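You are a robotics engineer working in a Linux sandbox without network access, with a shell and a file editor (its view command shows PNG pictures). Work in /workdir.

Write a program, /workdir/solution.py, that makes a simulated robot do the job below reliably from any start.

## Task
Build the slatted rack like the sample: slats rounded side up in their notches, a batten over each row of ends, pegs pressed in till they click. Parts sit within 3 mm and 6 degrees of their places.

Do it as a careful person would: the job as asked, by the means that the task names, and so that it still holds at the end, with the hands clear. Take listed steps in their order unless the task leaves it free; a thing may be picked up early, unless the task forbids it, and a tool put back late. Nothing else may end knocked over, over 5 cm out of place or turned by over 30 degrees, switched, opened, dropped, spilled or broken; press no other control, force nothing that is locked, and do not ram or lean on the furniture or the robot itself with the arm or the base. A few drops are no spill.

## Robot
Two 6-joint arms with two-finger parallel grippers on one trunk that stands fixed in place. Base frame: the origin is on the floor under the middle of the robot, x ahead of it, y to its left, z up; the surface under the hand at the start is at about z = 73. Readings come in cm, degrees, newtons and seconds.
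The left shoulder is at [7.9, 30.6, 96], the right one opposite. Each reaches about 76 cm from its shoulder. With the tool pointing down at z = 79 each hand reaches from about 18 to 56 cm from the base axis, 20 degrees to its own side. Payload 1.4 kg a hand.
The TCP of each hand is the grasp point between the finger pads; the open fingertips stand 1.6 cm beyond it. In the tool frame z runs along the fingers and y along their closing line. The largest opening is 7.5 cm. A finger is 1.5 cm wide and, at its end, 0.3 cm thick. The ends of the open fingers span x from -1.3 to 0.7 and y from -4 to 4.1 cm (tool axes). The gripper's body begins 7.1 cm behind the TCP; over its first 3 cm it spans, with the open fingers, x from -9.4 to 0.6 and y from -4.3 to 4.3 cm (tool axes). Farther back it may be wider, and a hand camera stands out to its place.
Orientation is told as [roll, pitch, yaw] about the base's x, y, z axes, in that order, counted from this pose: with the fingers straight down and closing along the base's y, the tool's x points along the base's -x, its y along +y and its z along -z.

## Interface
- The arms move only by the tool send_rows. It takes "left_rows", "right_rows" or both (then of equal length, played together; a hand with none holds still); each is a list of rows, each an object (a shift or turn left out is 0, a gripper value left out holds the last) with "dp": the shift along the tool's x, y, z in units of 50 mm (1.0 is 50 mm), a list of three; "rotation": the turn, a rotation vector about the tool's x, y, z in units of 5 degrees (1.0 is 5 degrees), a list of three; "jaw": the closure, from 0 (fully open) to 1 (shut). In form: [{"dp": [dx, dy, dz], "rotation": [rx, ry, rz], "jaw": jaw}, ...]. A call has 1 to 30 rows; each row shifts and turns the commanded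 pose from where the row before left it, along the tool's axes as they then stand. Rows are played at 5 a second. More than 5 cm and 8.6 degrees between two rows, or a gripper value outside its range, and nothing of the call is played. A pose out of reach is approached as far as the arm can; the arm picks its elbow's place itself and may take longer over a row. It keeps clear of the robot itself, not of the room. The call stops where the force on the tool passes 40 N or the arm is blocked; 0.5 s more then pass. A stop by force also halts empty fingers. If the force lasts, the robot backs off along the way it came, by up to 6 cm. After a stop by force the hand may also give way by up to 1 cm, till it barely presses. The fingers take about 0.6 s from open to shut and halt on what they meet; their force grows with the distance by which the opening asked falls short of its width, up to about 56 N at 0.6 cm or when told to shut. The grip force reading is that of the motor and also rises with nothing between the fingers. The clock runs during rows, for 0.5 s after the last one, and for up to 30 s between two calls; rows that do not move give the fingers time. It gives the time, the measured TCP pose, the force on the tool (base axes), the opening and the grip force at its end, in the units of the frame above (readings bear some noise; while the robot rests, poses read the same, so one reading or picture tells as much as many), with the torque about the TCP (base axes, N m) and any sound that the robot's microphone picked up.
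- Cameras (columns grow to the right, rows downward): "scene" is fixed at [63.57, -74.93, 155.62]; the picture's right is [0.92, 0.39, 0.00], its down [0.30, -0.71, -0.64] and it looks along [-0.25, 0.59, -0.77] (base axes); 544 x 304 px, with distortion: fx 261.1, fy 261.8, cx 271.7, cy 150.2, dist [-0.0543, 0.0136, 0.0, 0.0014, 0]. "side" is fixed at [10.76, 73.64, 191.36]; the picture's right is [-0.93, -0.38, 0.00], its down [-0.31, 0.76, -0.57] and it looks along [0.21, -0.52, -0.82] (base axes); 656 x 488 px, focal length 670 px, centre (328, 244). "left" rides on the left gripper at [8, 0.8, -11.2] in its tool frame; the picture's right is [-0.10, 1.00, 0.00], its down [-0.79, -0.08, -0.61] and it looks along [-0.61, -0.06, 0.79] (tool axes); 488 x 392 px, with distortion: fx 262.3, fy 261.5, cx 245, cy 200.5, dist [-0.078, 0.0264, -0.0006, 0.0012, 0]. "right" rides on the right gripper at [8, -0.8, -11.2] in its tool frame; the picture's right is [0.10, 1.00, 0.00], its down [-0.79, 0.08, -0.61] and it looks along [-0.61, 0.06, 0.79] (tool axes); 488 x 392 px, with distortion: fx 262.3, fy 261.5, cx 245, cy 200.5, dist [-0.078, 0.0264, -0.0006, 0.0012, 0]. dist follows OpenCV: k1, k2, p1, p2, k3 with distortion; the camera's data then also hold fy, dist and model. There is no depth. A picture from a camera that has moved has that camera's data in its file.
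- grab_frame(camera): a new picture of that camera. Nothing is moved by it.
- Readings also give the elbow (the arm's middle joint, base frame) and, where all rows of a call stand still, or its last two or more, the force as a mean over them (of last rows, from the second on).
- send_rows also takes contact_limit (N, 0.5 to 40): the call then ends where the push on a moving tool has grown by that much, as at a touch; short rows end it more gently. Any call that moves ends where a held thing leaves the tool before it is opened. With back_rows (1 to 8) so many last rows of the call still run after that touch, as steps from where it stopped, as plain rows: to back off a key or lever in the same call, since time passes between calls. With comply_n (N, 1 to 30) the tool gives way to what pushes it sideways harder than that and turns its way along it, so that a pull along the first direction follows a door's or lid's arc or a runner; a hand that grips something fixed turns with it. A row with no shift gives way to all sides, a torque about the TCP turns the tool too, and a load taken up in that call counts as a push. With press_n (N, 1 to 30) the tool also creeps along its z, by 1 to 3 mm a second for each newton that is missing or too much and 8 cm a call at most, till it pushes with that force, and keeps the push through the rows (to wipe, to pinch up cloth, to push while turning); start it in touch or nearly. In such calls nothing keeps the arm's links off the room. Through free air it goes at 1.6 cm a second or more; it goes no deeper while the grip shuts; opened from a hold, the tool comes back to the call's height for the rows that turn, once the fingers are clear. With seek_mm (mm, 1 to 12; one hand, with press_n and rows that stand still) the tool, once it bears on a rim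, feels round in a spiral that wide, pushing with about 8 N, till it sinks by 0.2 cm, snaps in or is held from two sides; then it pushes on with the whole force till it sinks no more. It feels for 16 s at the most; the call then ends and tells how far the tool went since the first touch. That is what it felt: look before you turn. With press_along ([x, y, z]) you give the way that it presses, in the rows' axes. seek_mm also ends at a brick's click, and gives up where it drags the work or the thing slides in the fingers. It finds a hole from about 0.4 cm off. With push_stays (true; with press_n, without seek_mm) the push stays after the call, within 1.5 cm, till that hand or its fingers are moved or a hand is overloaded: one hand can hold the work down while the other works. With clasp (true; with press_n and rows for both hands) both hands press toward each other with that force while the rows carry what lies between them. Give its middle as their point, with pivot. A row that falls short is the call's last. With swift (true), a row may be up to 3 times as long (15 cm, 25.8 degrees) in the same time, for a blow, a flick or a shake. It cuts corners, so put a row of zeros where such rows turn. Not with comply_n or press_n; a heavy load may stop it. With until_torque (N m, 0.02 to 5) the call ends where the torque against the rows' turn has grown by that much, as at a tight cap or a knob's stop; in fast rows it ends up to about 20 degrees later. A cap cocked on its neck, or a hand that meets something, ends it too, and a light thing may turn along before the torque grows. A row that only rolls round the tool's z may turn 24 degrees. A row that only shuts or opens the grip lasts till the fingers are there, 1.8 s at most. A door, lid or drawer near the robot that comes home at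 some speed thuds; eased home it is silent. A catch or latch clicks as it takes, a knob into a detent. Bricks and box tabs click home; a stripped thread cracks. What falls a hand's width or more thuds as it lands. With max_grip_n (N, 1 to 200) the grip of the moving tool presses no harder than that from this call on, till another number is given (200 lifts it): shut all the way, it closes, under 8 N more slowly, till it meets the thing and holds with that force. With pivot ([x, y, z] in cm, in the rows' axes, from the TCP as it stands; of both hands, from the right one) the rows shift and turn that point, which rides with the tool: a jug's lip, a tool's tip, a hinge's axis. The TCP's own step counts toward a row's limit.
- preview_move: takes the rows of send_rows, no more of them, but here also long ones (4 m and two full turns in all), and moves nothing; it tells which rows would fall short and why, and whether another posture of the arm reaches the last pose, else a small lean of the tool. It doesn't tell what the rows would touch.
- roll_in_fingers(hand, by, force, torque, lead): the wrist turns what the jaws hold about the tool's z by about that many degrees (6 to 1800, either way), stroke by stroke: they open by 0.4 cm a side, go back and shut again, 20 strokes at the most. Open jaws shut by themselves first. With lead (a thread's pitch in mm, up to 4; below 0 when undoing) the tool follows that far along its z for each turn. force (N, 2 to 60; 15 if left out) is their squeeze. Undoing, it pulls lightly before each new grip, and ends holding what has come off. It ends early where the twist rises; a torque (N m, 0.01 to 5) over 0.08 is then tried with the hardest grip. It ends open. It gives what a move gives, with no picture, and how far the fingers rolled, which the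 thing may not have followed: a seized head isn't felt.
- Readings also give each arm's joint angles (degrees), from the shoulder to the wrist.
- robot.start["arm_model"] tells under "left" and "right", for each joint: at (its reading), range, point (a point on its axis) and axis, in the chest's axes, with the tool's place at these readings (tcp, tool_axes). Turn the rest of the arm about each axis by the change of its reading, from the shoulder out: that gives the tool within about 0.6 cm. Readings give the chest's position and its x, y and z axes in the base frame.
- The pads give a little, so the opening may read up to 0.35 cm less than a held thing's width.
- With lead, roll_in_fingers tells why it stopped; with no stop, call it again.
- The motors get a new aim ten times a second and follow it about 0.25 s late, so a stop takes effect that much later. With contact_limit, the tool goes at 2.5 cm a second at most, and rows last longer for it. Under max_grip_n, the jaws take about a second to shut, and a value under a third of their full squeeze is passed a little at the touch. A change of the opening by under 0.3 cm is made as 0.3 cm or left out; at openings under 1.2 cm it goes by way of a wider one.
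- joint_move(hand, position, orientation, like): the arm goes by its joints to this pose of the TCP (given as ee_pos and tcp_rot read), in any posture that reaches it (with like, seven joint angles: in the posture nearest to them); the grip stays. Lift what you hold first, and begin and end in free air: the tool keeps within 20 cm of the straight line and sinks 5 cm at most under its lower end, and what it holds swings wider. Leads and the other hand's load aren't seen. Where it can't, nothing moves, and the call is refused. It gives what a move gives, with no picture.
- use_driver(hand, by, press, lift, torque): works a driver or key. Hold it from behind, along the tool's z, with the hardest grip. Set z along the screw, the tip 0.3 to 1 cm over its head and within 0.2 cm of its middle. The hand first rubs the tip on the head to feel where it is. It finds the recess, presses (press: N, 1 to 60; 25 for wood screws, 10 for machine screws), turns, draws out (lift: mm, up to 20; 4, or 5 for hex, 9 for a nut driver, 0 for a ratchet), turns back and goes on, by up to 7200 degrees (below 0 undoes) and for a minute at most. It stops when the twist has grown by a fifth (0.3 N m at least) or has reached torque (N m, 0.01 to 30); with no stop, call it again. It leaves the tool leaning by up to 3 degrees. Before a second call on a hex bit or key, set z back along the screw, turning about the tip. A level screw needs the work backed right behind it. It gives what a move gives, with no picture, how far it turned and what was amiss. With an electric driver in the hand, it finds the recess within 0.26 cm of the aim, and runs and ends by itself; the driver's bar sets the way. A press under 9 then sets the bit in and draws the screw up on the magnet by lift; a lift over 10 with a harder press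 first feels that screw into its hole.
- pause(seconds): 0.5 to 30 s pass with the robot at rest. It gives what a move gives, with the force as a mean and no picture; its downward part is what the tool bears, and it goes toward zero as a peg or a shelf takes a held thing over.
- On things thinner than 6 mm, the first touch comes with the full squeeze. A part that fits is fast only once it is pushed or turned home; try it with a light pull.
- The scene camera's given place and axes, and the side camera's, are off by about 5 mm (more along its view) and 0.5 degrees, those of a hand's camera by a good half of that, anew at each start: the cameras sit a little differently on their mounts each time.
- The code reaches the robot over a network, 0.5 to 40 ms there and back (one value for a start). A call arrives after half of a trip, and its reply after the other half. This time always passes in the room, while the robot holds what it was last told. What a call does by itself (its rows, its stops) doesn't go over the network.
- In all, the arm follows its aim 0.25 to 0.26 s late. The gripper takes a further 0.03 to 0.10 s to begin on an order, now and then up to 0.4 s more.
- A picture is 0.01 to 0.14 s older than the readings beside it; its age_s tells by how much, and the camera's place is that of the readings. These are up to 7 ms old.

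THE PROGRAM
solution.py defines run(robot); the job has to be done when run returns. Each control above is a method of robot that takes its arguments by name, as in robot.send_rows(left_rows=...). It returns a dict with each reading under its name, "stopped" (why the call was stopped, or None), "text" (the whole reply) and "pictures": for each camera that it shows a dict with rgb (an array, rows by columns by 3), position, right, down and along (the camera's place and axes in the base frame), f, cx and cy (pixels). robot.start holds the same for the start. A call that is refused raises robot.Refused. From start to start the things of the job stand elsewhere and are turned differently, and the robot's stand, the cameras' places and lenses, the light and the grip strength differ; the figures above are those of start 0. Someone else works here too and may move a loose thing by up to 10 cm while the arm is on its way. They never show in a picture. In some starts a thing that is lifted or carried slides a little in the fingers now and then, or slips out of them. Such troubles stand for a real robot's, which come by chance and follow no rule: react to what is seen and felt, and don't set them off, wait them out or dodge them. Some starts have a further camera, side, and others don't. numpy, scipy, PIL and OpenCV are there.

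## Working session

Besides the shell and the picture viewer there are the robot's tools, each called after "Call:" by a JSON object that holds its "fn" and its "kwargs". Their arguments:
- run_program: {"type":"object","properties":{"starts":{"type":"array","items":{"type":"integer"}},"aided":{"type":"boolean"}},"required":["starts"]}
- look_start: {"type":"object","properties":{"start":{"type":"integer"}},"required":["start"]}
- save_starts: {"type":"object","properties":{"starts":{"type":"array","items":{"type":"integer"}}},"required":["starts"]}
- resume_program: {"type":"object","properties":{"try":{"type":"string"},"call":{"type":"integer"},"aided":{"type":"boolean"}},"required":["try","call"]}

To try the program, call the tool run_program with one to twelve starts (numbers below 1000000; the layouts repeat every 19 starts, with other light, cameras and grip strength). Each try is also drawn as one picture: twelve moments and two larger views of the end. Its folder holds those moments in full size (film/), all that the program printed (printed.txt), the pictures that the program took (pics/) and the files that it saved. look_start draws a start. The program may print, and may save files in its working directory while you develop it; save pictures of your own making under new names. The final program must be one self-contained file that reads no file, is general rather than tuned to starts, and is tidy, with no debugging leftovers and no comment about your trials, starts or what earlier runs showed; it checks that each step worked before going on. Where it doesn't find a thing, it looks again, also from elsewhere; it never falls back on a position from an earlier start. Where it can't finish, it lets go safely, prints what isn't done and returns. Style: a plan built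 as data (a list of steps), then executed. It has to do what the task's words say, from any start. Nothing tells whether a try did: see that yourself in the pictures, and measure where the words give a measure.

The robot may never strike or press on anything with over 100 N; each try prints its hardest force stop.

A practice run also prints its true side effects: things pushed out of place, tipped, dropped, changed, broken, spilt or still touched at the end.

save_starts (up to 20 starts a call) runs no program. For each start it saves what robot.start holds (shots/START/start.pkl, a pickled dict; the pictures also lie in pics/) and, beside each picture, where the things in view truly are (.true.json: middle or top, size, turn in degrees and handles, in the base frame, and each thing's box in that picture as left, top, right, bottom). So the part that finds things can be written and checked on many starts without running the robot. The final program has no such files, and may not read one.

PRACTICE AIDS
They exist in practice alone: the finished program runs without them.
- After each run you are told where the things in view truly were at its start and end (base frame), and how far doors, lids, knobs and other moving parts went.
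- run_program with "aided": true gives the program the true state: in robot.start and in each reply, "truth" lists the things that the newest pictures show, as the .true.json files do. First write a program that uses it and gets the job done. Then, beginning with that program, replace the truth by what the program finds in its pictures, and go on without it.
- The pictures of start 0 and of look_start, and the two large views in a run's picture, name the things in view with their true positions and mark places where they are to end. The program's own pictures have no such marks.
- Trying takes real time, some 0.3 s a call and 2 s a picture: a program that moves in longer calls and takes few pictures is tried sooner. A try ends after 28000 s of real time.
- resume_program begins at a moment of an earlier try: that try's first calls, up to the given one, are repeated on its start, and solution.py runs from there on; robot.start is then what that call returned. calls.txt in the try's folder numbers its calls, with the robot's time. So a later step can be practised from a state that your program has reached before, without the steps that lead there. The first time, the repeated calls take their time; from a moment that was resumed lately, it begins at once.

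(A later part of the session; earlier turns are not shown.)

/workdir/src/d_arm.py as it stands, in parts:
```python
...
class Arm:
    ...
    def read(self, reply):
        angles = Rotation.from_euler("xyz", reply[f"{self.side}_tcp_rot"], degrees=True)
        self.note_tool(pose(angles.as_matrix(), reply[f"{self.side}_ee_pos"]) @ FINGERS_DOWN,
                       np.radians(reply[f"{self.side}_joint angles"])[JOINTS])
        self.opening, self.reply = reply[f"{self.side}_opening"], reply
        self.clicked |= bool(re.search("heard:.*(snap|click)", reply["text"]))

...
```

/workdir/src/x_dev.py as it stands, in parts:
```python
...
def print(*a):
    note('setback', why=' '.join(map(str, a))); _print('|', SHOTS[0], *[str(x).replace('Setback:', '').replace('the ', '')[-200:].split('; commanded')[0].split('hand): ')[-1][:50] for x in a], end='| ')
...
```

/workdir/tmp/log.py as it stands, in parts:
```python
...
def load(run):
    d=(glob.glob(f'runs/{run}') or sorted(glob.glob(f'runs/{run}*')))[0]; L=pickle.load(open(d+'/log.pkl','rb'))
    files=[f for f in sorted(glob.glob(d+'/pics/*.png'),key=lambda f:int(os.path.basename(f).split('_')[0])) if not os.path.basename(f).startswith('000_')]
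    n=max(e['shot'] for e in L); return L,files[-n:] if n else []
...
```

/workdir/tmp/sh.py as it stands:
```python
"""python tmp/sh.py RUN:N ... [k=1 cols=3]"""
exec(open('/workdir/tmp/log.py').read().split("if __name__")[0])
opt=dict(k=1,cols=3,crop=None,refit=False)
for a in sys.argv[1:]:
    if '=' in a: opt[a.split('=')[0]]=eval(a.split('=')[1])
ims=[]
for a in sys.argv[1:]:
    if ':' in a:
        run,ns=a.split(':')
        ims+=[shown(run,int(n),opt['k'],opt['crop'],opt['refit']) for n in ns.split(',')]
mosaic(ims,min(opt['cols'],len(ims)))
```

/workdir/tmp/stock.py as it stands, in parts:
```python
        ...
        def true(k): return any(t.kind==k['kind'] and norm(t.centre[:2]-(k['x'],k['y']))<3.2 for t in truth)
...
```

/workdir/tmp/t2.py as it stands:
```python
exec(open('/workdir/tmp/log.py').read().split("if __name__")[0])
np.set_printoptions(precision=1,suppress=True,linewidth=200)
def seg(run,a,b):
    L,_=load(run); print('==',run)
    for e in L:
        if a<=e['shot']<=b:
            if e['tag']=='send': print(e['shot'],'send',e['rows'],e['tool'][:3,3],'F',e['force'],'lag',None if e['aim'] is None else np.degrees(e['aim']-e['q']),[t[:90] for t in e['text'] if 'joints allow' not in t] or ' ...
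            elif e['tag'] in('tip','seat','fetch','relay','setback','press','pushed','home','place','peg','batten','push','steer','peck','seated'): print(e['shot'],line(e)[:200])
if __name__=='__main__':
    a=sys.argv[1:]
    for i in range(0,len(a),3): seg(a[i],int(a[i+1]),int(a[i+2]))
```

```bash
cd /workdir && python tmp/sh.py 035_start20:52,44 k=4 cols=2 crop=170,20,330,230 refit=True;  python tmp/log.py 035_start21 list 135 376 place setback fetch relay rest dip home press peg push | cut -c1-200
```

```text
035_start20 52 [('frame', np.float64(0.81), 0.81), ('pale slat', np.float64(0.41), 0.41)]
035_start20 44 [('frame', np.float64(0.8), 0.8), ('pale slat', np.float64(0.97), 0.97)]
135 rest top=7.93 aside=[(np.float64(10.9), np.float64(0.35)), (np.float64(11.5), np.float64(0.43))] at=[32.3, -15.55, 74.33]
138 dip at=[-0.17, 0.09, -0.96]
138 home clicked=True most=32 force=18
138 place name=set_peg near left peg
139 relay side=right cost=2.54 direct=None yaw=0 lean=-10 skew=0 at=[37.28, -35.48, 74.26] to=[32.0, 2.0, 74.44] heading=60.0
142 rest top=9.28 aside=[(np.float64(8.7), np.float64(0.68)), (np.float64(9.4), np.float64(0.64))] at=[37.42, -35.24, 73.98]
143 fetch side=left cost=5.6 least=0.48 along=-0.45 yaw=180 lean=-30 at=[32.01, 2.01, 74.92]
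146 rest top=8.05 aside=[(np.float64(9.8), np.float64(0.4)), (np.float64(10.2), np.float64(0.4))] at=[31.67, 1.78, 74.73]
150 dip at=[-0.21, -0.1, -0.19]
154 dip at=[-0.24, -0.33, -0.09]
158 dip at=[-0.03, 0.28, -0.19]
162 dip at=[0.12, -0.09, -0.66]
162 home clicked=True most=32 force=15
162 place name=set_peg far right peg
163 fetch side=right cost=7.83 least=0.46 along=-0.45 yaw=0 lean=30 at=[61.76, -39.51, 74.37]
166 rest top=-0.59 aside=[(np.float64(-0.4), np.float64(0.59)), (np.float64(-0.2), np.float64(0.58))] at=[62.74, -39.33, 74.08]
168 setback why=Setback: the right arm does not reach
178 place name=set_peg far right peg
179 relay side=right cost=2.26 direct=11.8 yaw=180 lean=-10 skew=0 at=[39.85, -44.26, 74.42] to=[32.0, 2.0, 74.44] heading=-60.0
182 rest top=10.1 aside=[(np.float64(-0.4), np.float64(0.54)), (np.float64(0.0), np.float64(0.57))] at=[39.53, -43.99, 73.92]
183 fetch side=right cost=3.18 least=0.2 along=-0.45 yaw=180 lean=-30 at=[32.14, 2.15, 74.85]
186 rest top=8.57 aside=[(np.float64(10.5), np.float64(0.48)), (np.float64(11.0), np.float64(0.51))] at=[32.43, 2.19, 74.76]
190 setback why=Setback: the right arm does not reach
200 place name=set_peg far right peg
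201 fetch side=right cost=0.19 least=0.19 along=-0.45 yaw=180 lean=-39 at=[47.88, -22.62, 74.43]
204 rest top=-5.18 aside=[(np.float64(-1.2), np.float64(0.77)), (np.float64(-1.1), np.float64(0.77))] at=[47.87, -22.0, 73.72]
208 dip at=[0.03, 0.04, -0.88]
208 home clicked=False most=13 force=13
208 place name=press_peg far right peg
208 press side=right cost=1.2 yaw=0 lean=16
209 peg miss=[0.05, -0.07, 0.42]
209 home clicked=True most=24 force=12
209 setback why=Setback: the right arm does not reach
219 place name=set_peg far left peg
220 relay side=right cost=3.1 direct=None yaw=0 lean=10 skew=0 at=[55.65, -22.12, 74.19] to=[32.0, 2.0, 74.44] heading=60.0
223 rest top=8.38 aside=[(np.float64(10.6), np.float64(0.36)), (np.float64(10.9), np.float64(0.33))] at=[56.0, -21.56, 74.18]
224 fetch side=left cost=1.54 least=0.49 along=-0.45 yaw=180 lean=-30 at=[31.95, 2.05, 75.06]
227 rest top=7.38 aside=[(np.float64(9.8), np.float64(0.57)), (np.float64(10.3), np.float64(0.57))] at=[32.79, 1.61, 74.56]
231 dip at=[-0.2, 0.22, -1.72]
231 home clicked=False most=24 force=24
231 place name=press_peg far left peg
231 setback why=Setback: the far left peg is out of reach
241 place name=press_peg far left peg
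241 press side=left cost=6.78 yaw=0 lean=35
242 peg miss=[0.04, -0.09, -0.48]
242 setback why=Setback: the far left peg is not in its hole
262 place name=set_peg far left peg
263 relay side=right cost=19.53 direct=None yaw=180 lean=30 skew=0 at=[45.23, -67.16, 74.33] to=[32.0, 2.0, 74.44] heading=-60.0
266 setback why=Setback: the right arm is held back
286 place name=set_peg far left peg
287 relay side=right cost=22.84 direct=None yaw=180 lean=30 skew=0 at=[44.75, -66.58, 74.26] to=[32.0, 2.0, 74.44] heading=-60.0
290 rest top=-20.18 aside=[(np.float64(-9.0), np.float64(0.1)), (np.float64(9.6), np.float64(0.08))] at=[43.9, -66.91, 75.15]
290 setback why=Setback: the fingers missed the peg
300 place name=set_peg far left peg
301 fetch side=right cost=21.55 least=0.51 along=-0.45 yaw=180 lean=-30 at=[37.19, -57.73, 74.44]
304 setback why=Setback: the peg is not where it was
324 place name=set_peg far left peg
325 relay side=right cost=21.73 direct=41.66 yaw=0 lean=10 skew=0 at=[43.78, -64.44, 74.44] to=[32.0, 2.0, 74.44] heading=60.0
328 rest top=0.08 aside=[(np.float64(-1.5), np.float64(0.2)), (np.float64(14.2), np.float64(0.31))] at=[43.82, -64.33, 74.79]
328 setback why=Setback: the fingers missed the peg
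348 place name=set_peg far left peg
349 relay side=right cost=10.59 direct=None yaw=0 lean=30 skew=0 at=[39.14, -62.8, 74.59] to=[32.0, 2.0, 74.44] heading=60.0
352 rest top=16.86 aside=[(np.float64(9.8), np.float64(0.39)), (np.float64(12.5), np.float64(0.35))] at=[38.75, -63.87, 75.46]
352 setback why=Setback: the fingers missed the peg
372 place name=set_peg far left peg
373 relay side=right cost=10.61 direct=None yaw=0 lean=30 skew=0 at=[40.8, -60.32, 74.43] to=[32.0, 2.0, 74.44] heading=60.0
376 rest top=28.28 aside=[(np.float64(-1.5), np.float64(0.08)), (np.float64(14.7), np.float64(0.08))] at=[41.2, -62.05, 74.64]
376 setback why=Setback: the right arm fell short
376 setback why=Not done: set_peg (far left peg), press_peg (far left peg)
```

View /workdir/tmp/a.png

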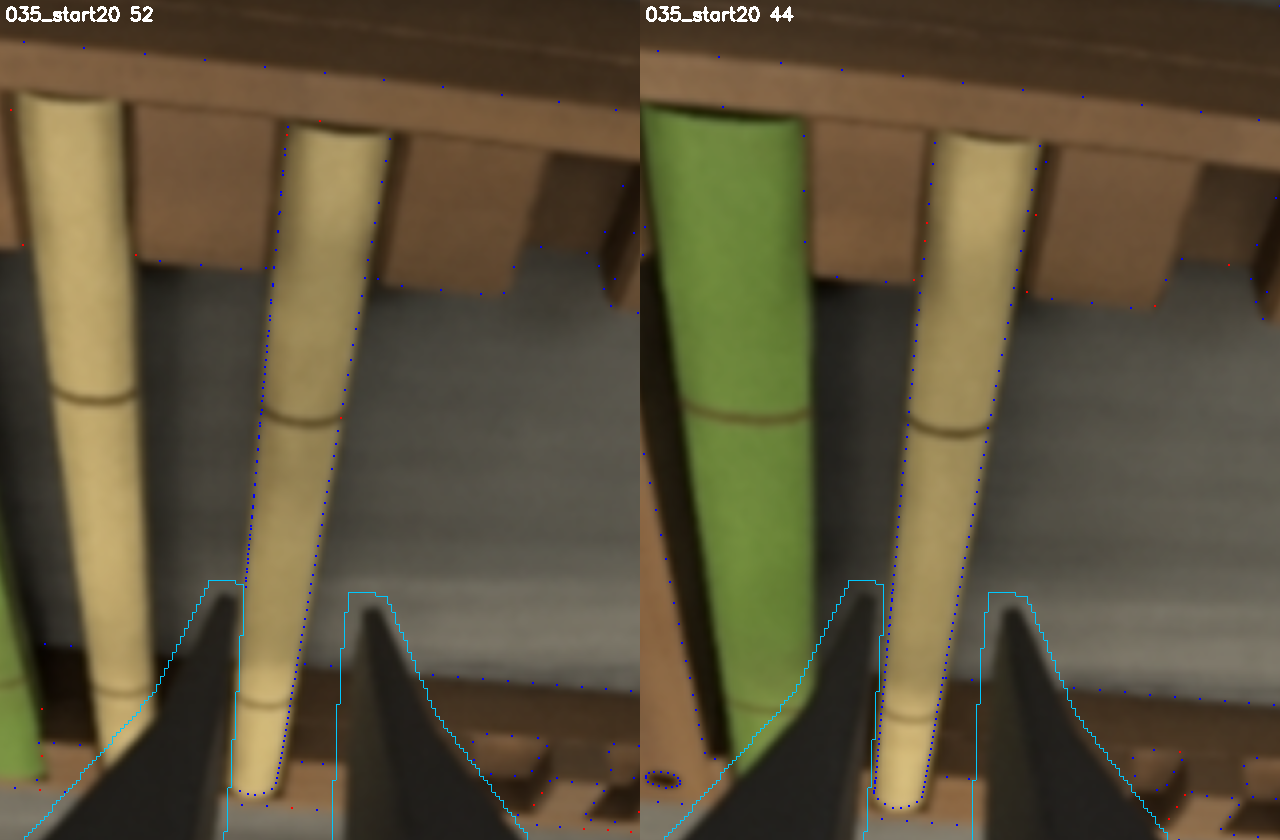

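```bash
cd /workdir && python tmp/t2.py 035_start21 166 168 035_start21 186 190 035_start21 209 209 035_start21 228 231 035_start21 241 242 | cut -c1-150 | grep -v "tip force" | head -90;  python tmp/log.py 035_start21 list 231 231 tip; python tmp/log.py 035_start21 list 228 231 fit;  python tmp/log.py 035_start21 list 242 242 fit
```

```text
== 035_start21
166 send 6 [ 62.2 -38.3  75.2] F [1.3, 0.9, 0.8] lag [ 0.2  1.1 -0.9 -0.4  0.5  0.2] 
166 send 8 [ 62.3 -38.4  74.9] F [-1.7, 1.2, 4.8] lag [-0.1  1.8  0.7 -1.3 -0.3 -0.2] 
166 send 3 [ 62.1 -38.5  74.9] F [0.5, 1.3, 4.1] lag [-0.2  2.   0.3 -1.2 -0.8  0. ] 
166 send 11 [ 62.1 -38.5  79.6] F [-2.3, 0.3, -0.5] lag [-0.   0.3 -1.6  1.   0.   0.1] 
167 send 30 [ 57.4 -21.   83.2] F [-3.0, 0.0, 0.2] lag [  0.7  10.3  -5.8   3.5 -27.5   9.5] 
167 send 11 [ 57.4 -16.5  84.5] F [-4.1, 0.3, 1.3] lag [ 0.2  1.6 -1.7  0.5 -1.  -0. ] 
168 steer miss=[[-0.99, -0.42, 1.62]]
168 setback why=Setback: the right arm does not reach
168 send 30 [ 51.6 -18.1  81.7] F [5.9, -0.2, -1.4] lag [  5.2  -8.8  11.2 -14.7  20.3 -65.8] 
168 send 30 [ 54.4 -22.2  79.1] F [2.1, -0.1, -0.2] lag [ 0.7 -1.4  1.1 -2.3  2.6 -8.2] 
168 send 6 [ 55.4 -22.7  79.2] F [2.0, 0.4, -0.5] lag [ 0.1 -0.7  0.3 -0.6  0.3 -0.6] 
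168 send 6 [ 55.6 -22.7  75.8] F [0.5, 0.5, 0.2] lag [-0.2  0.9  0.7 -0.8 -0.7 -0.6] 
168 send 4 [ 55.6 -22.8  75.2] F [-1.0, 0.0, 3.0] lag [-0.   1.2  0.4 -0.7  0.2 -0.4] 
168 send 3 [ 55.5 -22.8  75.1] F [-3.3, 0.4, 2.6] lag [-0.1  1.1  0.2 -0.6  0.2 -0.5] 
168 send 9 [ 55.6 -22.7  79.4] F [-0.8, 0.3, -0.4] lag [-0.1 -0.8 -0.8  0.5 -0.2 -0.2] 
168 send 16 [ 29.  -35.8  99.2] F [1.9, -0.9, 1.8] lag [-0.7 -0.3  0.7 -0.   0.3 -0.2] 
168 send 2 [28.8 36.  98.9] F [-1.3, -0.6, -0.3] lag [-0.5  0.7 -0.7  0.8 -0.6 -0.1] 
168 send 5 [ 27.1 -42.2  94.8] F [0.2, -0.3, 1.3] lag [-0.2  0.3  1.1 -0.8  0.2 -0.1] 
== 035_start21
186 send 8 [32.1  3.  76.2] F [0.1, -1.9, 1.1] lag [ 0.1  0.1  1.6 -1.1 -0.4  0.1] 
186 send 5 [32.2  2.8 76.3] F [0.8, 0.1, 0.3] lag [-0.2 -0.9  1.5 -0.4 -0.  -0.2] 
186 send 6 [32.4  3.4 75.9] F [-1.6, -3.8, 2.8] lag [ 0.2  0.7  1.8 -2.2 -0.1  0.1] 
186 send 3 [32.4  3.5 75.9] F [-0.3, 0.3, 2.0] lag [ 0.1  0.5  2.1 -2.3 -0.2  0.1] 
186 send 9 [32.6  3.8 80.1] F [-0.9, -1.3, -1.1] lag [ 0.1 -2.3  2.2 -1.1 -0.1 -0. ] 
187 send 30 [42.6 -3.  84.1] F [-1.2, -1.4, -0.2] lag [-21.3  -2.5  -0.9  -9.6  13.7  72.7] 
187 send 30 [ 52.7 -10.2  84.9] F [0.4, -0.6, -0.3] lag [-6.8 -0.9  0.3 -3.6  4.4 22. ] 
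187 send 14 [ 57.6 -14.8  86.1] F [-5.2, -3.2, -0.4] lag [-0.4 -0.6  1.6 -1.3  0.7  0. ] 
188 steer miss=[[0.27, 0.43, 2.96]]
188 send 11 [ 57.9 -14.8  83.7] F [-0.1, 0.7, 0.0] lag [-0.4  1.1  0.3 -0.4  0.6 -0.4] 
188 send 3 [ 57.4 -15.1  82.4] F [3.5, 2.3, 0.5] lag [-0.4 -0.1  0.3 -0.3  0.2 -0.3] 
188 send 4 [ 57.9 -14.9  84.1] F [-0.8, -0.5, -1.4] lag [-0.5 -0.6  2.  -1.3 -0.5 -0.6] 
188 send 6 [ 57.3 -15.1  82.2] F [2.5, 2.1, 1.5] lag [-0.4 -0.6  1.7 -1.2 -0.3 -0.8] 
189 steer miss=[[0.02, -0.34, -1.1]]
189 send 5 [ 57.3 -14.8  83.4] F [-4.0, -2.4, 0.4] lag [ 0.1  0.2  0.7 -0.7  0.4  0.3] 
189 send 3 [ 57.2 -14.9  82.6] F [3.1, 2.6, 2.2] lag [-0.4 -0.1  0.7 -0.  -0.7  0.2] 
189 send 6 [ 57.6 -14.6  84.4] F [-3.8, -2.7, 1.0] lag [-0.2 -1.1  3.7 -2.5 -0.5 -0.4] 
189 send 8 [ 57.2 -14.8  83.5] F [-2.3, -2.1, -0.4] lag [-0.3  0.1 -0.  -0.4  0.4 -0.3] 
190 steer miss=[[-0.13, -0.16, 0.01]]
190 setback why=Setback: the right arm does not reach
190 send 30 [ 48.6 -22.1  78.9] F [0.6, 0.3, 0.2] lag [ -6.4  -1.7   8.1  -5.5 -14.2  -2.2] 
190 send 8 [ 47.5 -23.2  79.6] F [2.2, -0.8, -0.6] lag [-0.7 -0.7  0.4 -0.4 -0.8 -0.7] 
190 send 6 [ 47.7 -23.4  76.5] F [-2.0, 0.4, 1.4] lag [-0.4  1.  -0.3 -1.1 -0.7 -0.3] 
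190 send 5 [ 47.8 -23.3  75.7] F [0.0, -0.6, 0.6] lag [ 0.   0.9 -0.6 -0.2  0.2 -0.1] 
190 send 3 [ 47.9 -23.3  75.6] F [0.3, -0.8, 1.0] lag [ 0.   0.9 -0.4 -0.   0.1 -0. ] 
190 send 8 [ 47.6 -23.3  79.8] F [-0.1, 0.2, -0.5] lag [-0.1 -0.5 -1.   0.6 -0.2 -0.3] 
190 send 21 [ 29.  -35.9  99. ] F [1.9, 0.6, 1.2] lag [-0.6 -0.3  0.4  0.   0.6 -0.8] 
190 send 2 [28.8 36.  98.8] F [-1.7, 1.3, -1.6] lag [ 0.2  0.6 -1.1  0.7  0.2 -0.1] 
190 send 5 [ 26.8 -42.   95.2] F [-0.2, 0.6, 0.3] lag [-0.6  0.8  0.5 -0.7  0.4 -0.6] 
== 035_start21
209 peg miss=[0.05, -0.07, 0.42]
209 send 3 [ 58.4 -15.1  81.5] F [-6.1, -1.9, -1.7] lag [-0.6  0.5 -0.1  0.5 -0.7 -0.8] 
209 send 8 [ 58.3 -15.3  80.8] F [3.6, 0.8, 0.3] lag [-0.4 -0.6  0.8 -0.6 -0.4 -0.6] 
209 send 8 [ 57.6 -15.4  79.8] F [1.5, 0.1, 0.0] lag [-0.   0.8 -0.8  0.7  0.1  0.1] 
209 send 3 [ 58.  -15.3  80.8] F [0.8, 0.4, 0.0] lag [ 0.   0.3 -0.1 -0.3 -0.2  0.2] 
209 send 3 [ 58.1 -15.2  80. ] F [-4.8, -2.2, 0.4] lag [-0.   0.5  0.3 -0.4  0.1  0.2] 
209 send 3 [ 58.1 -15.2  80. ] F [-5.1, -1.7, -0.1] lag [-0.1  0.4  0.5 -0.6 -0.1 -0. ] 
209 send 2 [ 58.3 -15.1  80.3] F [-6.2, -2.0, 1.9] lag [-0.1  1.6  0.9  1.2 -0.2 -0.1] 
209 send 3 [ 58.1 -15.2  79.9] F [-2.9, -0.4, 5.9] lag [-0.3  1.9  2.3  1.2 -0.7 -0.3] 
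209 send 1 [ 58.1 -15.1  79.9] F [-3.7, -1.6, 4.1] lag [-0.2  1.5  3.   0.8 -0.5 -0.2] 
209 send 3 [ 58.1 -15.1  79.7] F [2.0, -0.4, 8.6] lag [-0.2  4.3  2.1  3.3 -0.9 -0.2] 
209 send 3 [ 58.1 -15.1  79.3] F [3.3, 2.1, 10.8] lag [-0.3  3.4  2.9  3.1 -0.8 -0.2] ['heard: snap']
209 send 3 [ 58.  -15.1  79.2] F [-3.5, -1.6, 12.4] lag [-0.2  5.5  2.9  3.7 -0.9 -0.2] 
209 send 1 [ 57.9 -15.   79.1] F [-2.2, 0.8, 13.1] lag [-0.3  5.4  2.9  3.6 -0.9 -0.2] 
209 send 3 [ 58. -15.  79.] F [3.3, 0.1, 11.9] lag [-0.2  2.7  2.5  1.7 -0.8 -0.2] 
209 send 3 [ 58.2 -15.   79.3] F [-3.5, -1.1, 6.3] lag [-0.2  2.5  3.5  1.2 -0.8 -0.3] 
209 send 1 [ 58.2 -15.   79.3] F [4.1, 0.8, 10.3] lag [-0.2  2.8  2.8  1.7 -0.7 -0.2] 
209 send 3 [ 58.1 -15.   79.3] F [-4.3, -2.2, 6.1] lag [-0.2 -0.  -0.  -0.2 -0.3 -0.2] 
209 send 3 [ 58.2 -15.   79.5] F [-5.9, -1.6, 1.5] lag [-0.1  0.2 -0.1 -0.1 -0.3 -0.2] 
209 send 3 [ 58.3 -15.   79.6] F [-5.7, -2.1, 0.4] lag [-0.1 -0.   0.6 -0.5 -0.4 -0.1] 
209 send 1 [ 58.4 -15.   79.7] F [5.7, 1.1, 3.9] lag [-0.2 -0.8  2.3 -1.4 -0.5 -0.2] 
209 home clicked=True most=24 force=12
209 send 3 [ 58.3 -15.   79.5] F [2.1, -0.9, 1.3] lag [-0.2 -0.3  0.8 -0.5 -0.5 -0.1] 
209 setback why=Setback: the right arm does not reach
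209 send 17 [ 29.  -36.1  99.2] F [1.4, 0.9, -0.1] lag [-0.  -0.3  0.4  0.3 -0.2 -0.2] 
209 send 2 [28.9 36.  98.9] F [-1.9, -1.0, -0.9] lag [-0.4  0.5 -1.   0.7 -0.3 -0.2] 
209 send 5 [ 27.2 -42.   94.8] F [0.9, 0.5, 0.9] lag [-0.3  0.4  0.5 -0.2  0.5 -0.4] 
== 035_start21
228 send 30 [41.9  6.3 83.8] F [-1.7, 1.9, -0.6] lag [-20.2   3.7 -11.2  -5.9  13.1  71.2] 
228 send 30 [53.2 12.9 83.8] F [-0.9, -1.0, 0.7] lag [-5.1  1.  -2.6 -1.4  3.7 17.2] 
228 send 12 [57.3 16.2 84.3] F [2.9, -0.7, 0.6] lag [-0.2 -0.6  1.  -0.2  0.7  0.4] 
229 steer miss=[[-0.62, 0.14, 1.55]]
229 send 8 [58.1 15.6 83.1] F [-3.7, 2.9, -0.3] lag [ 0.2 -0.3  1.4 -0.5  0.8  0.1] 
229 send 6 [57.9 16.  82.8] F [5.6, -3.9, 0.4] lag [-0.4 -1.7  1.7 -0.9  0.6 -0.3] 
230 steer miss=[[-0.22, 0.12, -0.08]]
230 send 5 [57.9 16.  83.1] F [-5.8, 2.6, -0.1] lag [-0.3  0.3 -0.1  0.3 -0.4 -0.1] 
230 send 3 [58.2 15.9 83.2] F [-4.1, 1.9, 0.8] lag [-0.3  0.4  0.3 -0.5  0.4 -0.3] 
230 send 3 [57.7 16.1 82.2] F [3.5, -3.5, 1.6] lag [-0.3  0.3 -0.5  0.9 -0.1  0.2] 
230 send 3 [57.7 16.1 82.8] F [-5.2, 2.4, 0.9] lag [-0.3  0.4 -0.3 -0.1 -0.1  0.1] 
231 steer miss=[[-0.83, 0.51, -0.25]]
231 tip force=2 at=[0.41, 0.0, -0.47]
231 tip force=5 at=[0.28, -0.04, -0.62]
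231 tip force=9 at=[0.09, 0.01, -0.93]
231 tip force=0 at=[0.36, -0.11, -0.02]
231 tip force=2 at=[0.46, 0.16, -0.47]
231 tip force=5 at=[0.68, -0.07, -0.32]
231 tip force=9 at=[0.42, 0.04, -0.87]
231 tip force=0 at=[0.57, 0.01, -0.44]
231 tip force=2 at=[-0.03, -0.24, -0.5]
231 tip force=5 at=[-0.3, -0.23, -0.73]
231 tip force=9 at=[-0.38, -0.27, -0.96]
231 tip force=0 at=[-0.13, -0.27, -0.25]
231 tip force=2 at=[-0.2, 0.31, -0.57]
231 tip force=5 at=[-0.26, 0.27, -0.75]
231 tip force=9 at=[-0.48, 0.2, -1.04]
231 tip force=0 at=[-0.28, 0.25, -0.49]
231 tip force=2 at=[-0.16, 0.01, -2.17]
231 tip force=5 at=[-0.5, 0.07, -2.66]
231 tip force=9 at=[-0.62, 0.07, -3.51]
231 tip force=12 at=[-0.75, 0.01, -3.78]
231 tip force=15 at=[-0.82, 0.03, -3.96]
231 tip force=18 at=[-1.03, 0.07, -4.24]
231 tip force=21 at=[-1.11, 0.06, -4.42]
231 tip force=24 at=[-1.19, -0.04, -4.57]
231 tip force=12.0 at=[-0.86, -0.02, -3.87]
231 tip force=0 at=[-0.55, 0.11, -3.12]
228 fit peg 0.73 d[ 0.01  0.03  0.    0.   -0.02  0.15] at [32.74  1.65 79.12]
229 fit frame 0.17 d[ 0.03 -0.18  0.03  0.23 -0.85 -0.92] at [48.97  0.32 73.67]
229 fit frame 0.67 d[-0.13 -0.19  0.03  0.13 -0.25  0.16] at [49.81  0.32 73.67]
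229 fit peg 0.73 d[ 0.02 -0.01  0.    0.   -0.16 -0.01] at [57.7  16.83 83.46]
230 fit frame 0.86 d[ 0.19 -0.09  0.17 -0.02  0.17  0.03] at [49.99  0.23 73.85]
230 fit peg 0.60 d[-0.02 -0.   -0.    0.   -0.15 -0.  ] at [58.28 16.69 81.97]
230 fit peg 0.56 d[-0.02 -0.    0.01  0.   -0.01 -0.03] at [58.27 16.68 81.98]
230 fit peg 0.55 d[ 0.67 -0.    0.02  0.   -0.01 -0.03] at [58.27 16.68 81.98]
230 fit peg 0.58 d[-0.72 -0.    0.01  0.   -0.01 -0.03] at [58.27 16.68 81.98]
230 fit peg 0.02 d[ 0.68  0.    0.01  0.   -0.01  0.  ] at [58.28 16.67 82.67]
230 fit peg 0.17 d[ 0.24  0.01  0.    0.   -0.   -0.01] at [58.29 16.69 80.31]
230 fit peg 0.18 d[ 0.83  0.01  0.01  0.   -0.01  0.04] at [58.29 16.66 83.22]
230 fit peg 0.04 d[ 0.56  0.07  0.01 -0.    0.    0.04] at [58.34 16.66 79.29]
230 fit peg 0.01 d[ 1.11  0.02  0.01 -0.   -0.01  0.09] at [58.29 16.66 83.64]
230 fit peg 0.09 d[ 0.14  0.32  0.    0.   -0.    0.06] at [58.55 16.54 79.02]
231 fit frame 0.70 d[ 0.44 -0.35  0.22 -0.24 -0.44  0.05] at [50.43 -0.12 74.06]
231 fit peg 0.53 d[-0.    0.   -0.    0.   -0.19 -0.  ] at [58.13 16.74 82.  ]
231 fit peg 0.51 d[-0.01  0.    0.02  0.   -0.02 -0.02] at [58.12 16.73 82.01]
231 fit peg 0.47 d[ 0.69  0.    0.02  0.   -0.02 -0.02] at [58.11 16.72 82.01]
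231 fit peg 0.52 d[-0.71  0.    0.02  0.   -0.01 -0.02] at [58.12 16.73 82.01]
231 fit peg 0.03 d[ 0.93  0.    0.02  0.   -0.01 -0.03] at [58.13 16.73 82.47]
231 fit peg 0.20 d[ 0.23  0.01  0.    0.   -0.    0.02] at [58.1  16.75 80.37]
231 fit peg 0.18 d[ 0.85  0.01  0.01  0.   -0.01  0.04] at [58.15 16.72 83.25]
231 fit peg 0.09 d[ 0.71 -0.2   0.01 -0.01  0.   -0.07] at [57.9  16.86 79.19]
231 fit peg 0.01 d[ 0.89  0.03  0.01 -0.   -0.    0.05] at [58.18 16.71 83.91]
231 fit peg 0.10 d[ 0.08 -0.24 -0.01  0.   -0.   -0.02] at [57.87 16.89 79.13]
242 fit frame 0.27 d[-0.26 -0.07 -0.38  1.63  0.24 -1.11] at [50.8   0.66 73.1 ]
242 fit frame 0.04 d[ 0.12 -0.31  0.16 -1.04  0.03  0.17] at [52.19  0.44 73.64]
242 fit frame 0.25 d[ 0.8  -0.28 -0.12  0.23  2.25  0.41] at [50.87  0.45 73.36]
242 fit frame 0.11 d[-0.35  0.44 -0.34  1.59  0.09 -1.33] at [50.7   2.17 73.14]
242 fit frame 0.28 d[-0.33  0.4  -0.27  1.94  1.   -0.63] at [50.74  0.14 73.21]
242 fit peg 0.18 d[ 0.63  0.1  -0.11  0.01  0.02 -0.08] at [59.48 16.82 77.22]
242 fit peg 0.10 d[-0.12  0.11  0.04 -0.01  0.03  0.04] at [59.59 16.89 78.44]
242 fit peg 0.06 d[-0.24  0.04  0.04 -0.01  0.03 -0.04] at [59.59 16.79 79.17]
242 fit peg 0.04 d[ 0.04  0.13  0.    0.   -0.06  0.06] at [59.55 16.87 79.49]
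242 fit peg 0.08 d[ 0.15 -0.02 -0.02  0.01  0.02  0.01] at [59.53 16.71 79.88]
```

```bash
cd /workdir && python tmp/sh.py 035_start21:149,153,157,161,229,230,231,242,266 k=1 cols=3
```

```text
(no output)
```

View /workdir/tmp/a.png

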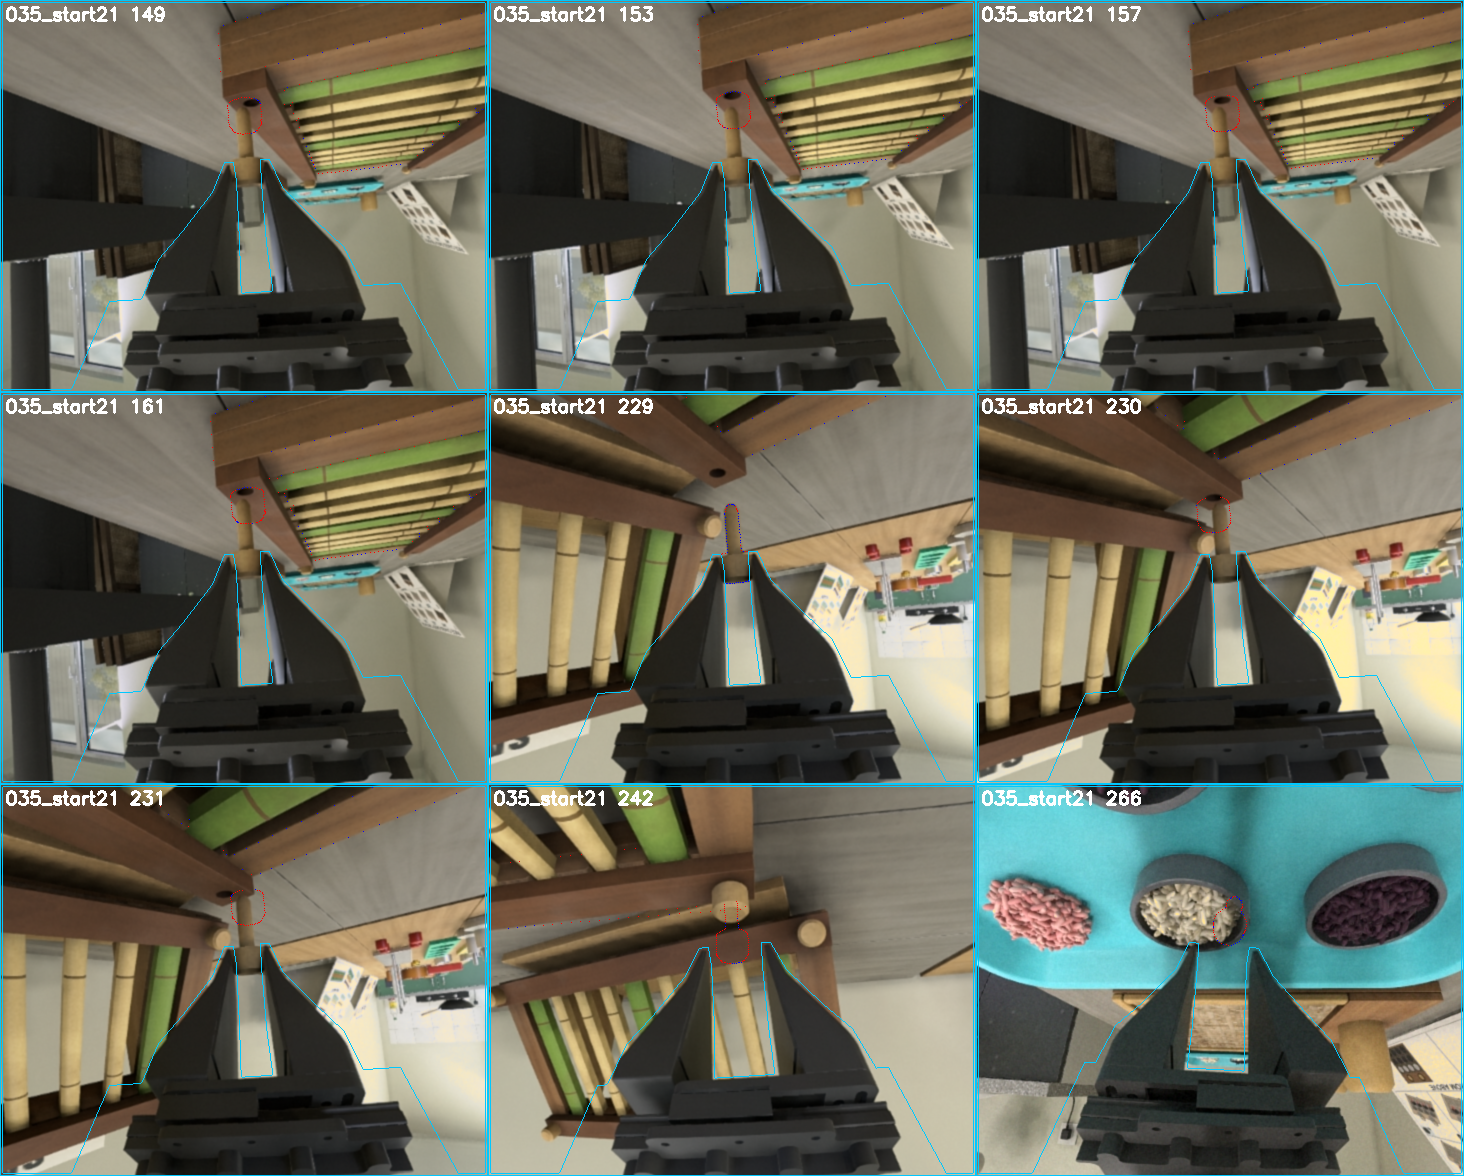

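```bash
cd /workdir && cat > tmp/v5.py <<'E'
exec(open('/workdir/tmp/log.py').read().split("if __name__")[0])
np.set_printoptions(precision=1,suppress=True,linewidth=220)
import glob
for run in sorted(glob.glob('runs/034_*'))+sorted(glob.glob('runs/035_*')):
    run=run.split('/')[1]; L,_=load(run); name=''; last=None; seen=set()
    for e in L:
        if e['tag']=='place': name=e['name']; st=e['state']
        if e['tag']=='send': last=e
        if e['tag']=='tip' and name not in seen and 'far' in name:
            seen.add(name); T=last['tool']; print(run,e['shot'],name,last['side'],'fx',st['frame'][0,3].round(1),'tcp',T[:3,3],'z',T[:3,2].round(2).tolist(),'q',np.degrees(last['q']).round().astype(int))
E
python tmp/v5.py
```

```text
034_start14 125 set_peg far right peg right fx 52.3 tcp [ 60.2 -12.2  80.5] z [0.54, -0.33, -0.77] q [ 23  61  56  40 119  47]
034_start14 136 set_peg far left peg left fx 52.5 tcp [60.7 20.7 81. ] z [0.16, -0.62, -0.77] q [  3  66  44  57  52 -71]
034_start15 304 set_peg far right peg right fx 57.5 tcp [ 64.9 -20.3  80.8] z [0.53, -0.34, -0.78] q [ 14  66  47  40 120  38]
034_start15 315 set_peg far left peg left fx 57.7 tcp [66.3 12.3 81.4] z [0.54, -0.32, -0.77] q [ 17  67  44  29  80 -12]
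034_start17 100 set_peg far right peg right fx 45.1 tcp [52.5 -7.7 80.8] z [0.49, -0.54, -0.68] q [ 36  59  60  51 134  78]
034_start18 125 set_peg far right peg right fx 51.6 tcp [ 58.2 -15.5  81. ] z [0.42, -0.48, -0.77] q [ 22  61  54  49 125  64]
034_start18 136 set_peg far left peg left fx 51.6 tcp [60.8 16.3 81.2] z [0.48, 0.41, -0.78] q [ 21  62  53  42 124  53]
034_start20 123 set_peg far right peg right fx 57.9 tcp [ 64.4 -16.5  81.5] z [0.63, -0.46, -0.62] q [ 22  62  57  24 130  46]
034_start21 129 set_peg far right peg right fx 49.2 tcp [ 57.5 -15.8  81. ] z [0.15, 0.61, -0.78] q [  8  56  63  39  56 -62]
034_start21 140 set_peg far left peg left fx 49.1 tcp [58.3 17.6 82.2] z [0.01, -0.76, -0.65] q [  4  69  38  63  42 -79]
034_start24 136 set_peg far right peg right fx 55.5 tcp [ 64.5 -18.6  81.3] z [0.2, 0.85, -0.49] q [ -5  86  30  50  30 108]
034_start24 170 set_peg far left peg left fx 55.4 tcp [63.3 15.2 81. ] z [0.32, -0.55, -0.77] q [  9  65  48  41  61 -39]
035_start21 208 set_peg far right peg right fx 48.9 tcp [ 56.7 -15.1  80.7] z [0.76, -0.2, -0.62] q [ 23  42 100 -12 120  27]
035_start21 209 press_peg far right peg right fx 49.0 tcp [ 58.3 -15.1  80.3] z [0.28, 0.0, -0.96] q [16 70 35 55 96 16]
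035_start21 231 set_peg far left peg left fx 48.9 tcp [58.8 15.6 82. ] z [0.38, 0.64, -0.67] q [ 26  71  35  62 139  88]
```

```bash
cd /workdir && cat tmp/stock.py | head -50; cat tmp/dry.py; python - <<'E'
import json,glob,numpy as np
for s in range(19):
    T={}
    for f in glob.glob(f'/workdir/shots/{s}/pics/*.true.json'):
        j=json.load(open(f))
        for t in (j['things'] if isinstance(j,dict) else j): T[(t['name'],tuple(np.round(t.get('centre',t.get('middle')),1)))]=t
    fr=[k[1] for k in T if 'frame' in k[0]][0]
    print(s,'frame',np.array(fr[:2]).tolist(),'pegs (x, dy)',[(float(k[1][0]),round(float(k[1][1]-fr[1]),1),float(k[1][2])) for k in T if 'peg' in k[0]])
E
```

```text
"""python tmp/stock.py RUN [all]: redoes list_loose_parts on the logged lookouts of stocks and compares with the truth"""
exec(open('/workdir/tmp/log.py').read().split("if __name__")[0])
from multiprocessing import Pool
def stocks(run):
    L,files=load(run); out=[]; last=0
    for i,e in enumerate(L):
        if e['tag']!='stock': continue
        j=max([k for k in range(i) if L[k]['tag'] in('setback','place','start','stock')])
        views={}
        for f in L[j:i]:
            if f['tag']=='fit' and f['kind']=='frame' and tuple(f['doubt'])[0]==.4: views[f['number']]=f
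        for f in L[j:i]:
            if f['tag']=='fit' and f['kind']!='frame' and f['number'] in views: views[f['number']]=dict(f,kind='frame')
        tr={}
        for f in L[j:i]:
            if f['tag']=='look' and f.get('truth'):
                for t in f['truth']: tr[t['name'],tuple(t['centre'])]=t
        out.append((e,views,list(tr.values())))
    return out,files
def bench_of(e):
    b=Bench.__new__(Bench); th=[Thing(*t) for t in e['things']]; b.frame=th[0]; b.site=b.frame.pose; b.table=e['table']; b.loose=[]; b.built={}; b.clicked=set(); b.mirages=[]
    for t in th[1:]:
        w=inverse(b.frame.pose)@t.pose
        p=[p for p in PLACES if p.kind==t.kind and norm(p.pose[:3,3]-w[:3,3])<1.5]
        if p: b.built[p[0]]=w
    return b
def one(run):
    out,files=stocks(run); res=[]
    for e,views,tr in (out if len(sys.argv)>2 else out[:1]):
        b=bench_of(e); sights=[view_of(f,files) for f in views.values()]; log=[]
        globals()['note']=lambda tag,**k: log.append(k)
        t0=time.time(); list_loose_parts(b,sights); truth=true_things(tr); txt=''
        A=b.frame.pose@inverse([t for t in truth if t.kind=='frame'][0].pose)
        for t in truth: t.pose=A@t.pose
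        def true(k): return any(t.kind==k['kind'] and norm(t.centre[:2]-(k['x'],k['y']))<3.2 for t in truth)
        for t in truth:
            if t.kind!='frame' and not any(s.kind==t.kind and norm(s.centre[:2]-t.centre[:2])<3.2 for s in b.things()): txt+=f' MISS {t.kind}{t.centre[:2]}'
        for s in b.loose:
            if not any(s.kind==t.kind and norm(s.centre[:2]-t.centre[:2])<3.2 for t in truth): txt+=f' FALSE {s.kind}{s.centre[:2]}'
        res.append((run,e['shot'],txt,[(k['kind'],true(k),k['likelihood'],k['score'],k['x'],k['y']) for k in log],time.time()-t0))
    return res
if __name__=='__main__':
    R=sum(Pool(2).map(one,[d.split('/')[1] for d in sorted(glob.glob(f'runs/{sys.argv[1]}*'))]),[])
    for r in R:
        if r[2]: print(r[0],r[1],r[2])
    print('time',np.mean([r[4] for r in R]))
    for kind in ('batten','green slat','pale slat','peg'):
        for ok in(True,False):
            v=sorted([(c[2]*(.5+c[3]),c[2],c[3],c[4],c[5],r[0].split('start')[1]) for r in R for c in r[3] if c[0]==kind and c[1]==ok],reverse=not ok)
            print(kind,ok,len(v),' '.join(f'{m:.2f}({l:.2f},{s:.2f}|{n}:{x:.0f},{y:.0f})' for m,l,s,x,y,n in v[:5]))
"""python tmp/dry.py [starts]: runs the plan without the robot, on true places"""
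exec(open('/workdir/tmp/log.py').read().split("if __name__")[0])
from multiprocessing import Pool
import traceback
class R:
    class Refused(Exception): pass
    def __init__(s,st): s.start=st
    def grab_frame(s,camera): return s.start
OUT=[]
def note(tag,**k):
    if tag in('fetch','relay','push','press','home'): OUT.append((tag,k))
def reach(self,goals,pace,opening=None,touching=False):
    assert all(g is not None for g in goals); self.q=goals[-1]; self.aim=self.q; self.drive=0
    if opening is not None: self.opening=opening
Arm.reach=reach
Arm.look=lambda s:None
def _grip(s,o): s.opening=o if o else s.width
Arm.grip=_grip
_pick=pick
def pick(b,arm,t,g): arm.width=g.width-.1; _pick(b,arm,t,g)
def _gbj(s,T): s.q=s.aim=s.chain.solve(T,s.q)[0]
Arm.go_by_joints=_gbj
Arm.back_off=lambda s,h:_gbj(s,s.parking)
rest_peg=see_frame=lambda *a,**k:None
see_loose=lambda *a:(None,None)
slat_roll=lambda *a:0
peg_rest=lambda *a:0
see_load=see_built=lambda *a,**k:True
seek_frame=lambda b,*a:b.frame
def watch(b,arm): return inverse(b.frame.pose)@arm.tool@arm.load.pose
def sinks_in(b,arm): return True
def bear_down(b,arm,force): arm.clicked|=force>24.5; return 2
def see_peg(*a): return 1
def one(s):
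    OUT.clear(); t0=time.time()
    st=pickle.load(open(f'shots/{s}/start.pkl','rb')); b=Bench(R(st)); tr={}
    for f in glob.glob(f'shots/{s}/pics/*.true.json'):
        for t in json.load(open(f))['things']: tr[(t['name'],tuple(t['centre']))]=t
    things=true_things(tr.values())
    b.frame=[t for t in things if t.kind=='frame'][0]; b.site=b.frame.pose
    rng=np.random.default_rng(s+SEED)
    b.loose=[b.lying(t.kind,*t.centre[:2],heading(t.pose) if t.kind!='peg' else rng.uniform(0,360)) for t in things if t.kind!='frame']
    for t in b.loose: t.score=1
    b.outline=ConvexHull(np.vstack([apply(t.pose,t.shape.corners) for t in b.things()])[:,:2]).equations
    if 1<=s<=12 and s!=2:
        c=([e for e in load(f'027_start{s}')[0] if e['tag']=='stock'][0]['clutter']==0).astype(np.uint8)
        b.clutter=(cv2.distanceTransform(1-c,cv2.DIST_L2,3)-cv2.distanceTransform(c,cv2.DIST_L2,3))*.5
    for a in b.arms:
        a.go_by_joints(a.parking)
        for L in sum(LOOKOUTS,[]): assert np.degrees(a.joints_for(sided(a,*L))[3])<76,(L,np.degrees(a.joints_for(sided(a,*L))))
    txt=f'{s} ({len(b.loose)}):'; fails=0
    while steps_left(b) and fails<3:
        action,place=steps_left(b)[0]; n=len(OUT)
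        if action.__name__=='press_peg': b.arms[0].width=b.arms[1].width=1.7
        try: action(b,place); b.arms[0].tried=[]; b.arms[1].tried=[]
        except Setback as e:
            txt+=f' !!{place.name}: {e}!!'; fails+=1; clear_hands(b)
        for tag,k in OUT[n:]:
            if tag=='fetch' and place.kind=='peg': txt+=f" {k['side'][0]}{k['lean']}/{k['cost']:.0f}"
            if tag=='relay': txt+=f" [{k['side'][0]}{k['lean']},{k['skew']}/{k['cost']:.0f}]"
            if tag=='push': txt+=f" ({k['length']:.0f})" if k['cost']<15 else f" ({k['length']:.0f}/{k['cost']:.0f})"
            if tag=='press': txt+=f" P{k['lean']}"
            if tag=='home': txt+=f":{k['most']}"
    return txt+f' {time.time()-t0:.0f}s'
SEED=int(os.environ.get('SEED',0))
if __name__=='__main__':
    for t in Pool(2).imap(one,[int(a) for a in sys.argv[1:]] or range(19)): print(t,flush=True)
0 frame [50.8, -6.6] pegs (x, dy) [(44.2, -36.6, 73.9), (26.2, -2.8, 73.9), (25.9, -14.2, 73.7), (41.1, -28.5, 73.7)]
1 frame [58.3, 1.2] pegs (x, dy) [(31.5, -31.9, 73.9), (43.6, -38.4, 73.9), (44.0, -44.6, 73.7), (62.7, -27.9, 73.7)]
2 frame [51.5, 0.0] pegs (x, dy) [(40.0, -44.7, 73.9), (64.6, -41.4, 73.9), (34.6, -17.4, 73.7), (40.5, -36.7, 73.7)]
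3 frame [52.7, -4.2] pegs (x, dy) [(29.4, -28.2, 73.9), (59.2, -47.5, 73.9), (27.0, -41.9, 73.7), (38.9, -24.2, 73.7)]
4 frame [56.8, -9.3] pegs (x, dy) [(61.3, -46.0, 73.9), (34.6, -23.4, 73.9), (49.3, -38.3, 73.7), (56.0, -40.2, 73.7)]
5 frame [55.1, -1.4] pegs (x, dy) [(35.5, -27.2, 73.9), (40.3, -45.1, 73.9), (43.3, -37.6, 73.7), (35.2, -16.0, 73.7)]
6 frame [56.5, -5.0] pegs (x, dy) [(45.3, -37.6, 73.9), (51.0, -22.6, 73.9), (52.8, -41.9, 73.7), (32.3, -35.1, 73.7)]
7 frame [51.5, 2.7] pegs (x, dy) [(48.5, -36.3, 73.9), (62.4, -42.1, 73.9), (29.7, -42.3, 73.7), (27.7, -33.6, 73.7)]
8 frame [48.8, -10.6] pegs (x, dy) [(22.7, -19.2, 73.9), (23.9, -37.3, 73.9), (46.2, -42.3, 73.7), (33.1, -43.7, 73.7)]
9 frame [53.3, -1.5] pegs (x, dy) [(48.2, -44.7, 73.9), (36.8, -42.7, 73.9), (28.2, -24.8, 73.7), (30.9, -41.0, 73.7)]
10 frame [46.9, 4.5] pegs (x, dy) [(26.6, -42.9, 73.9), (22.8, -37.3, 73.9), (44.1, -46.5, 73.7), (23.7, -30.2, 73.7)]
11 frame [56.0, 3.9] pegs (x, dy) [(46.6, -36.4, 73.9), (36.5, -18.6, 73.9), (30.4, -36.6, 73.7), (44.4, -24.4, 73.7)]
12 frame [56.5, 0.0] pegs (x, dy) [(55.5, -44.6, 73.9), (34.3, -21.0, 73.9), (49.1, -36.9, 73.7), (34.9, -12.3, 73.7)]
13 frame [56.5, -5.0] pegs (x, dy) [(52.9, -33.9, 73.9), (35.2, -12.1, 73.9), (35.6, -17.8, 73.7), (47.9, -36.9, 73.7)]
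14 frame [51.8, 3.8] pegs (x, dy) [(27.6, -30.3, 73.9), (26.6, -16.9, 73.9), (42.2, -45.4, 73.7), (32.9, -24.6, 73.7)]
15 frame [56.8, -5.4] pegs (x, dy) [(42.6, -42.6, 73.9), (35.0, -43.1, 73.9), (46.0, -34.6, 73.7), (43.2, -26.6, 73.7)]
16 frame [49.0, -4.9] pegs (x, dy) [(23.8, -9.6, 73.9), (24.9, -31.0, 73.9), (30.5, -45.0, 73.7), (38.0, -27.3, 73.7)]
17 frame [46.1, 8.4] pegs (x, dy) [(22.9, -41.0, 73.9), (23.3, -35.2, 73.9), (24.0, -30.1, 73.7), (21.2, -10.9, 73.7)]
18 frame [52.2, 0.8] pegs (x, dy) [(26.1, -28.2, 73.9), (44.3, -32.2, 73.9), (31.1, -47.3, 73.7), (25.1, -6.8, 73.5)]
```

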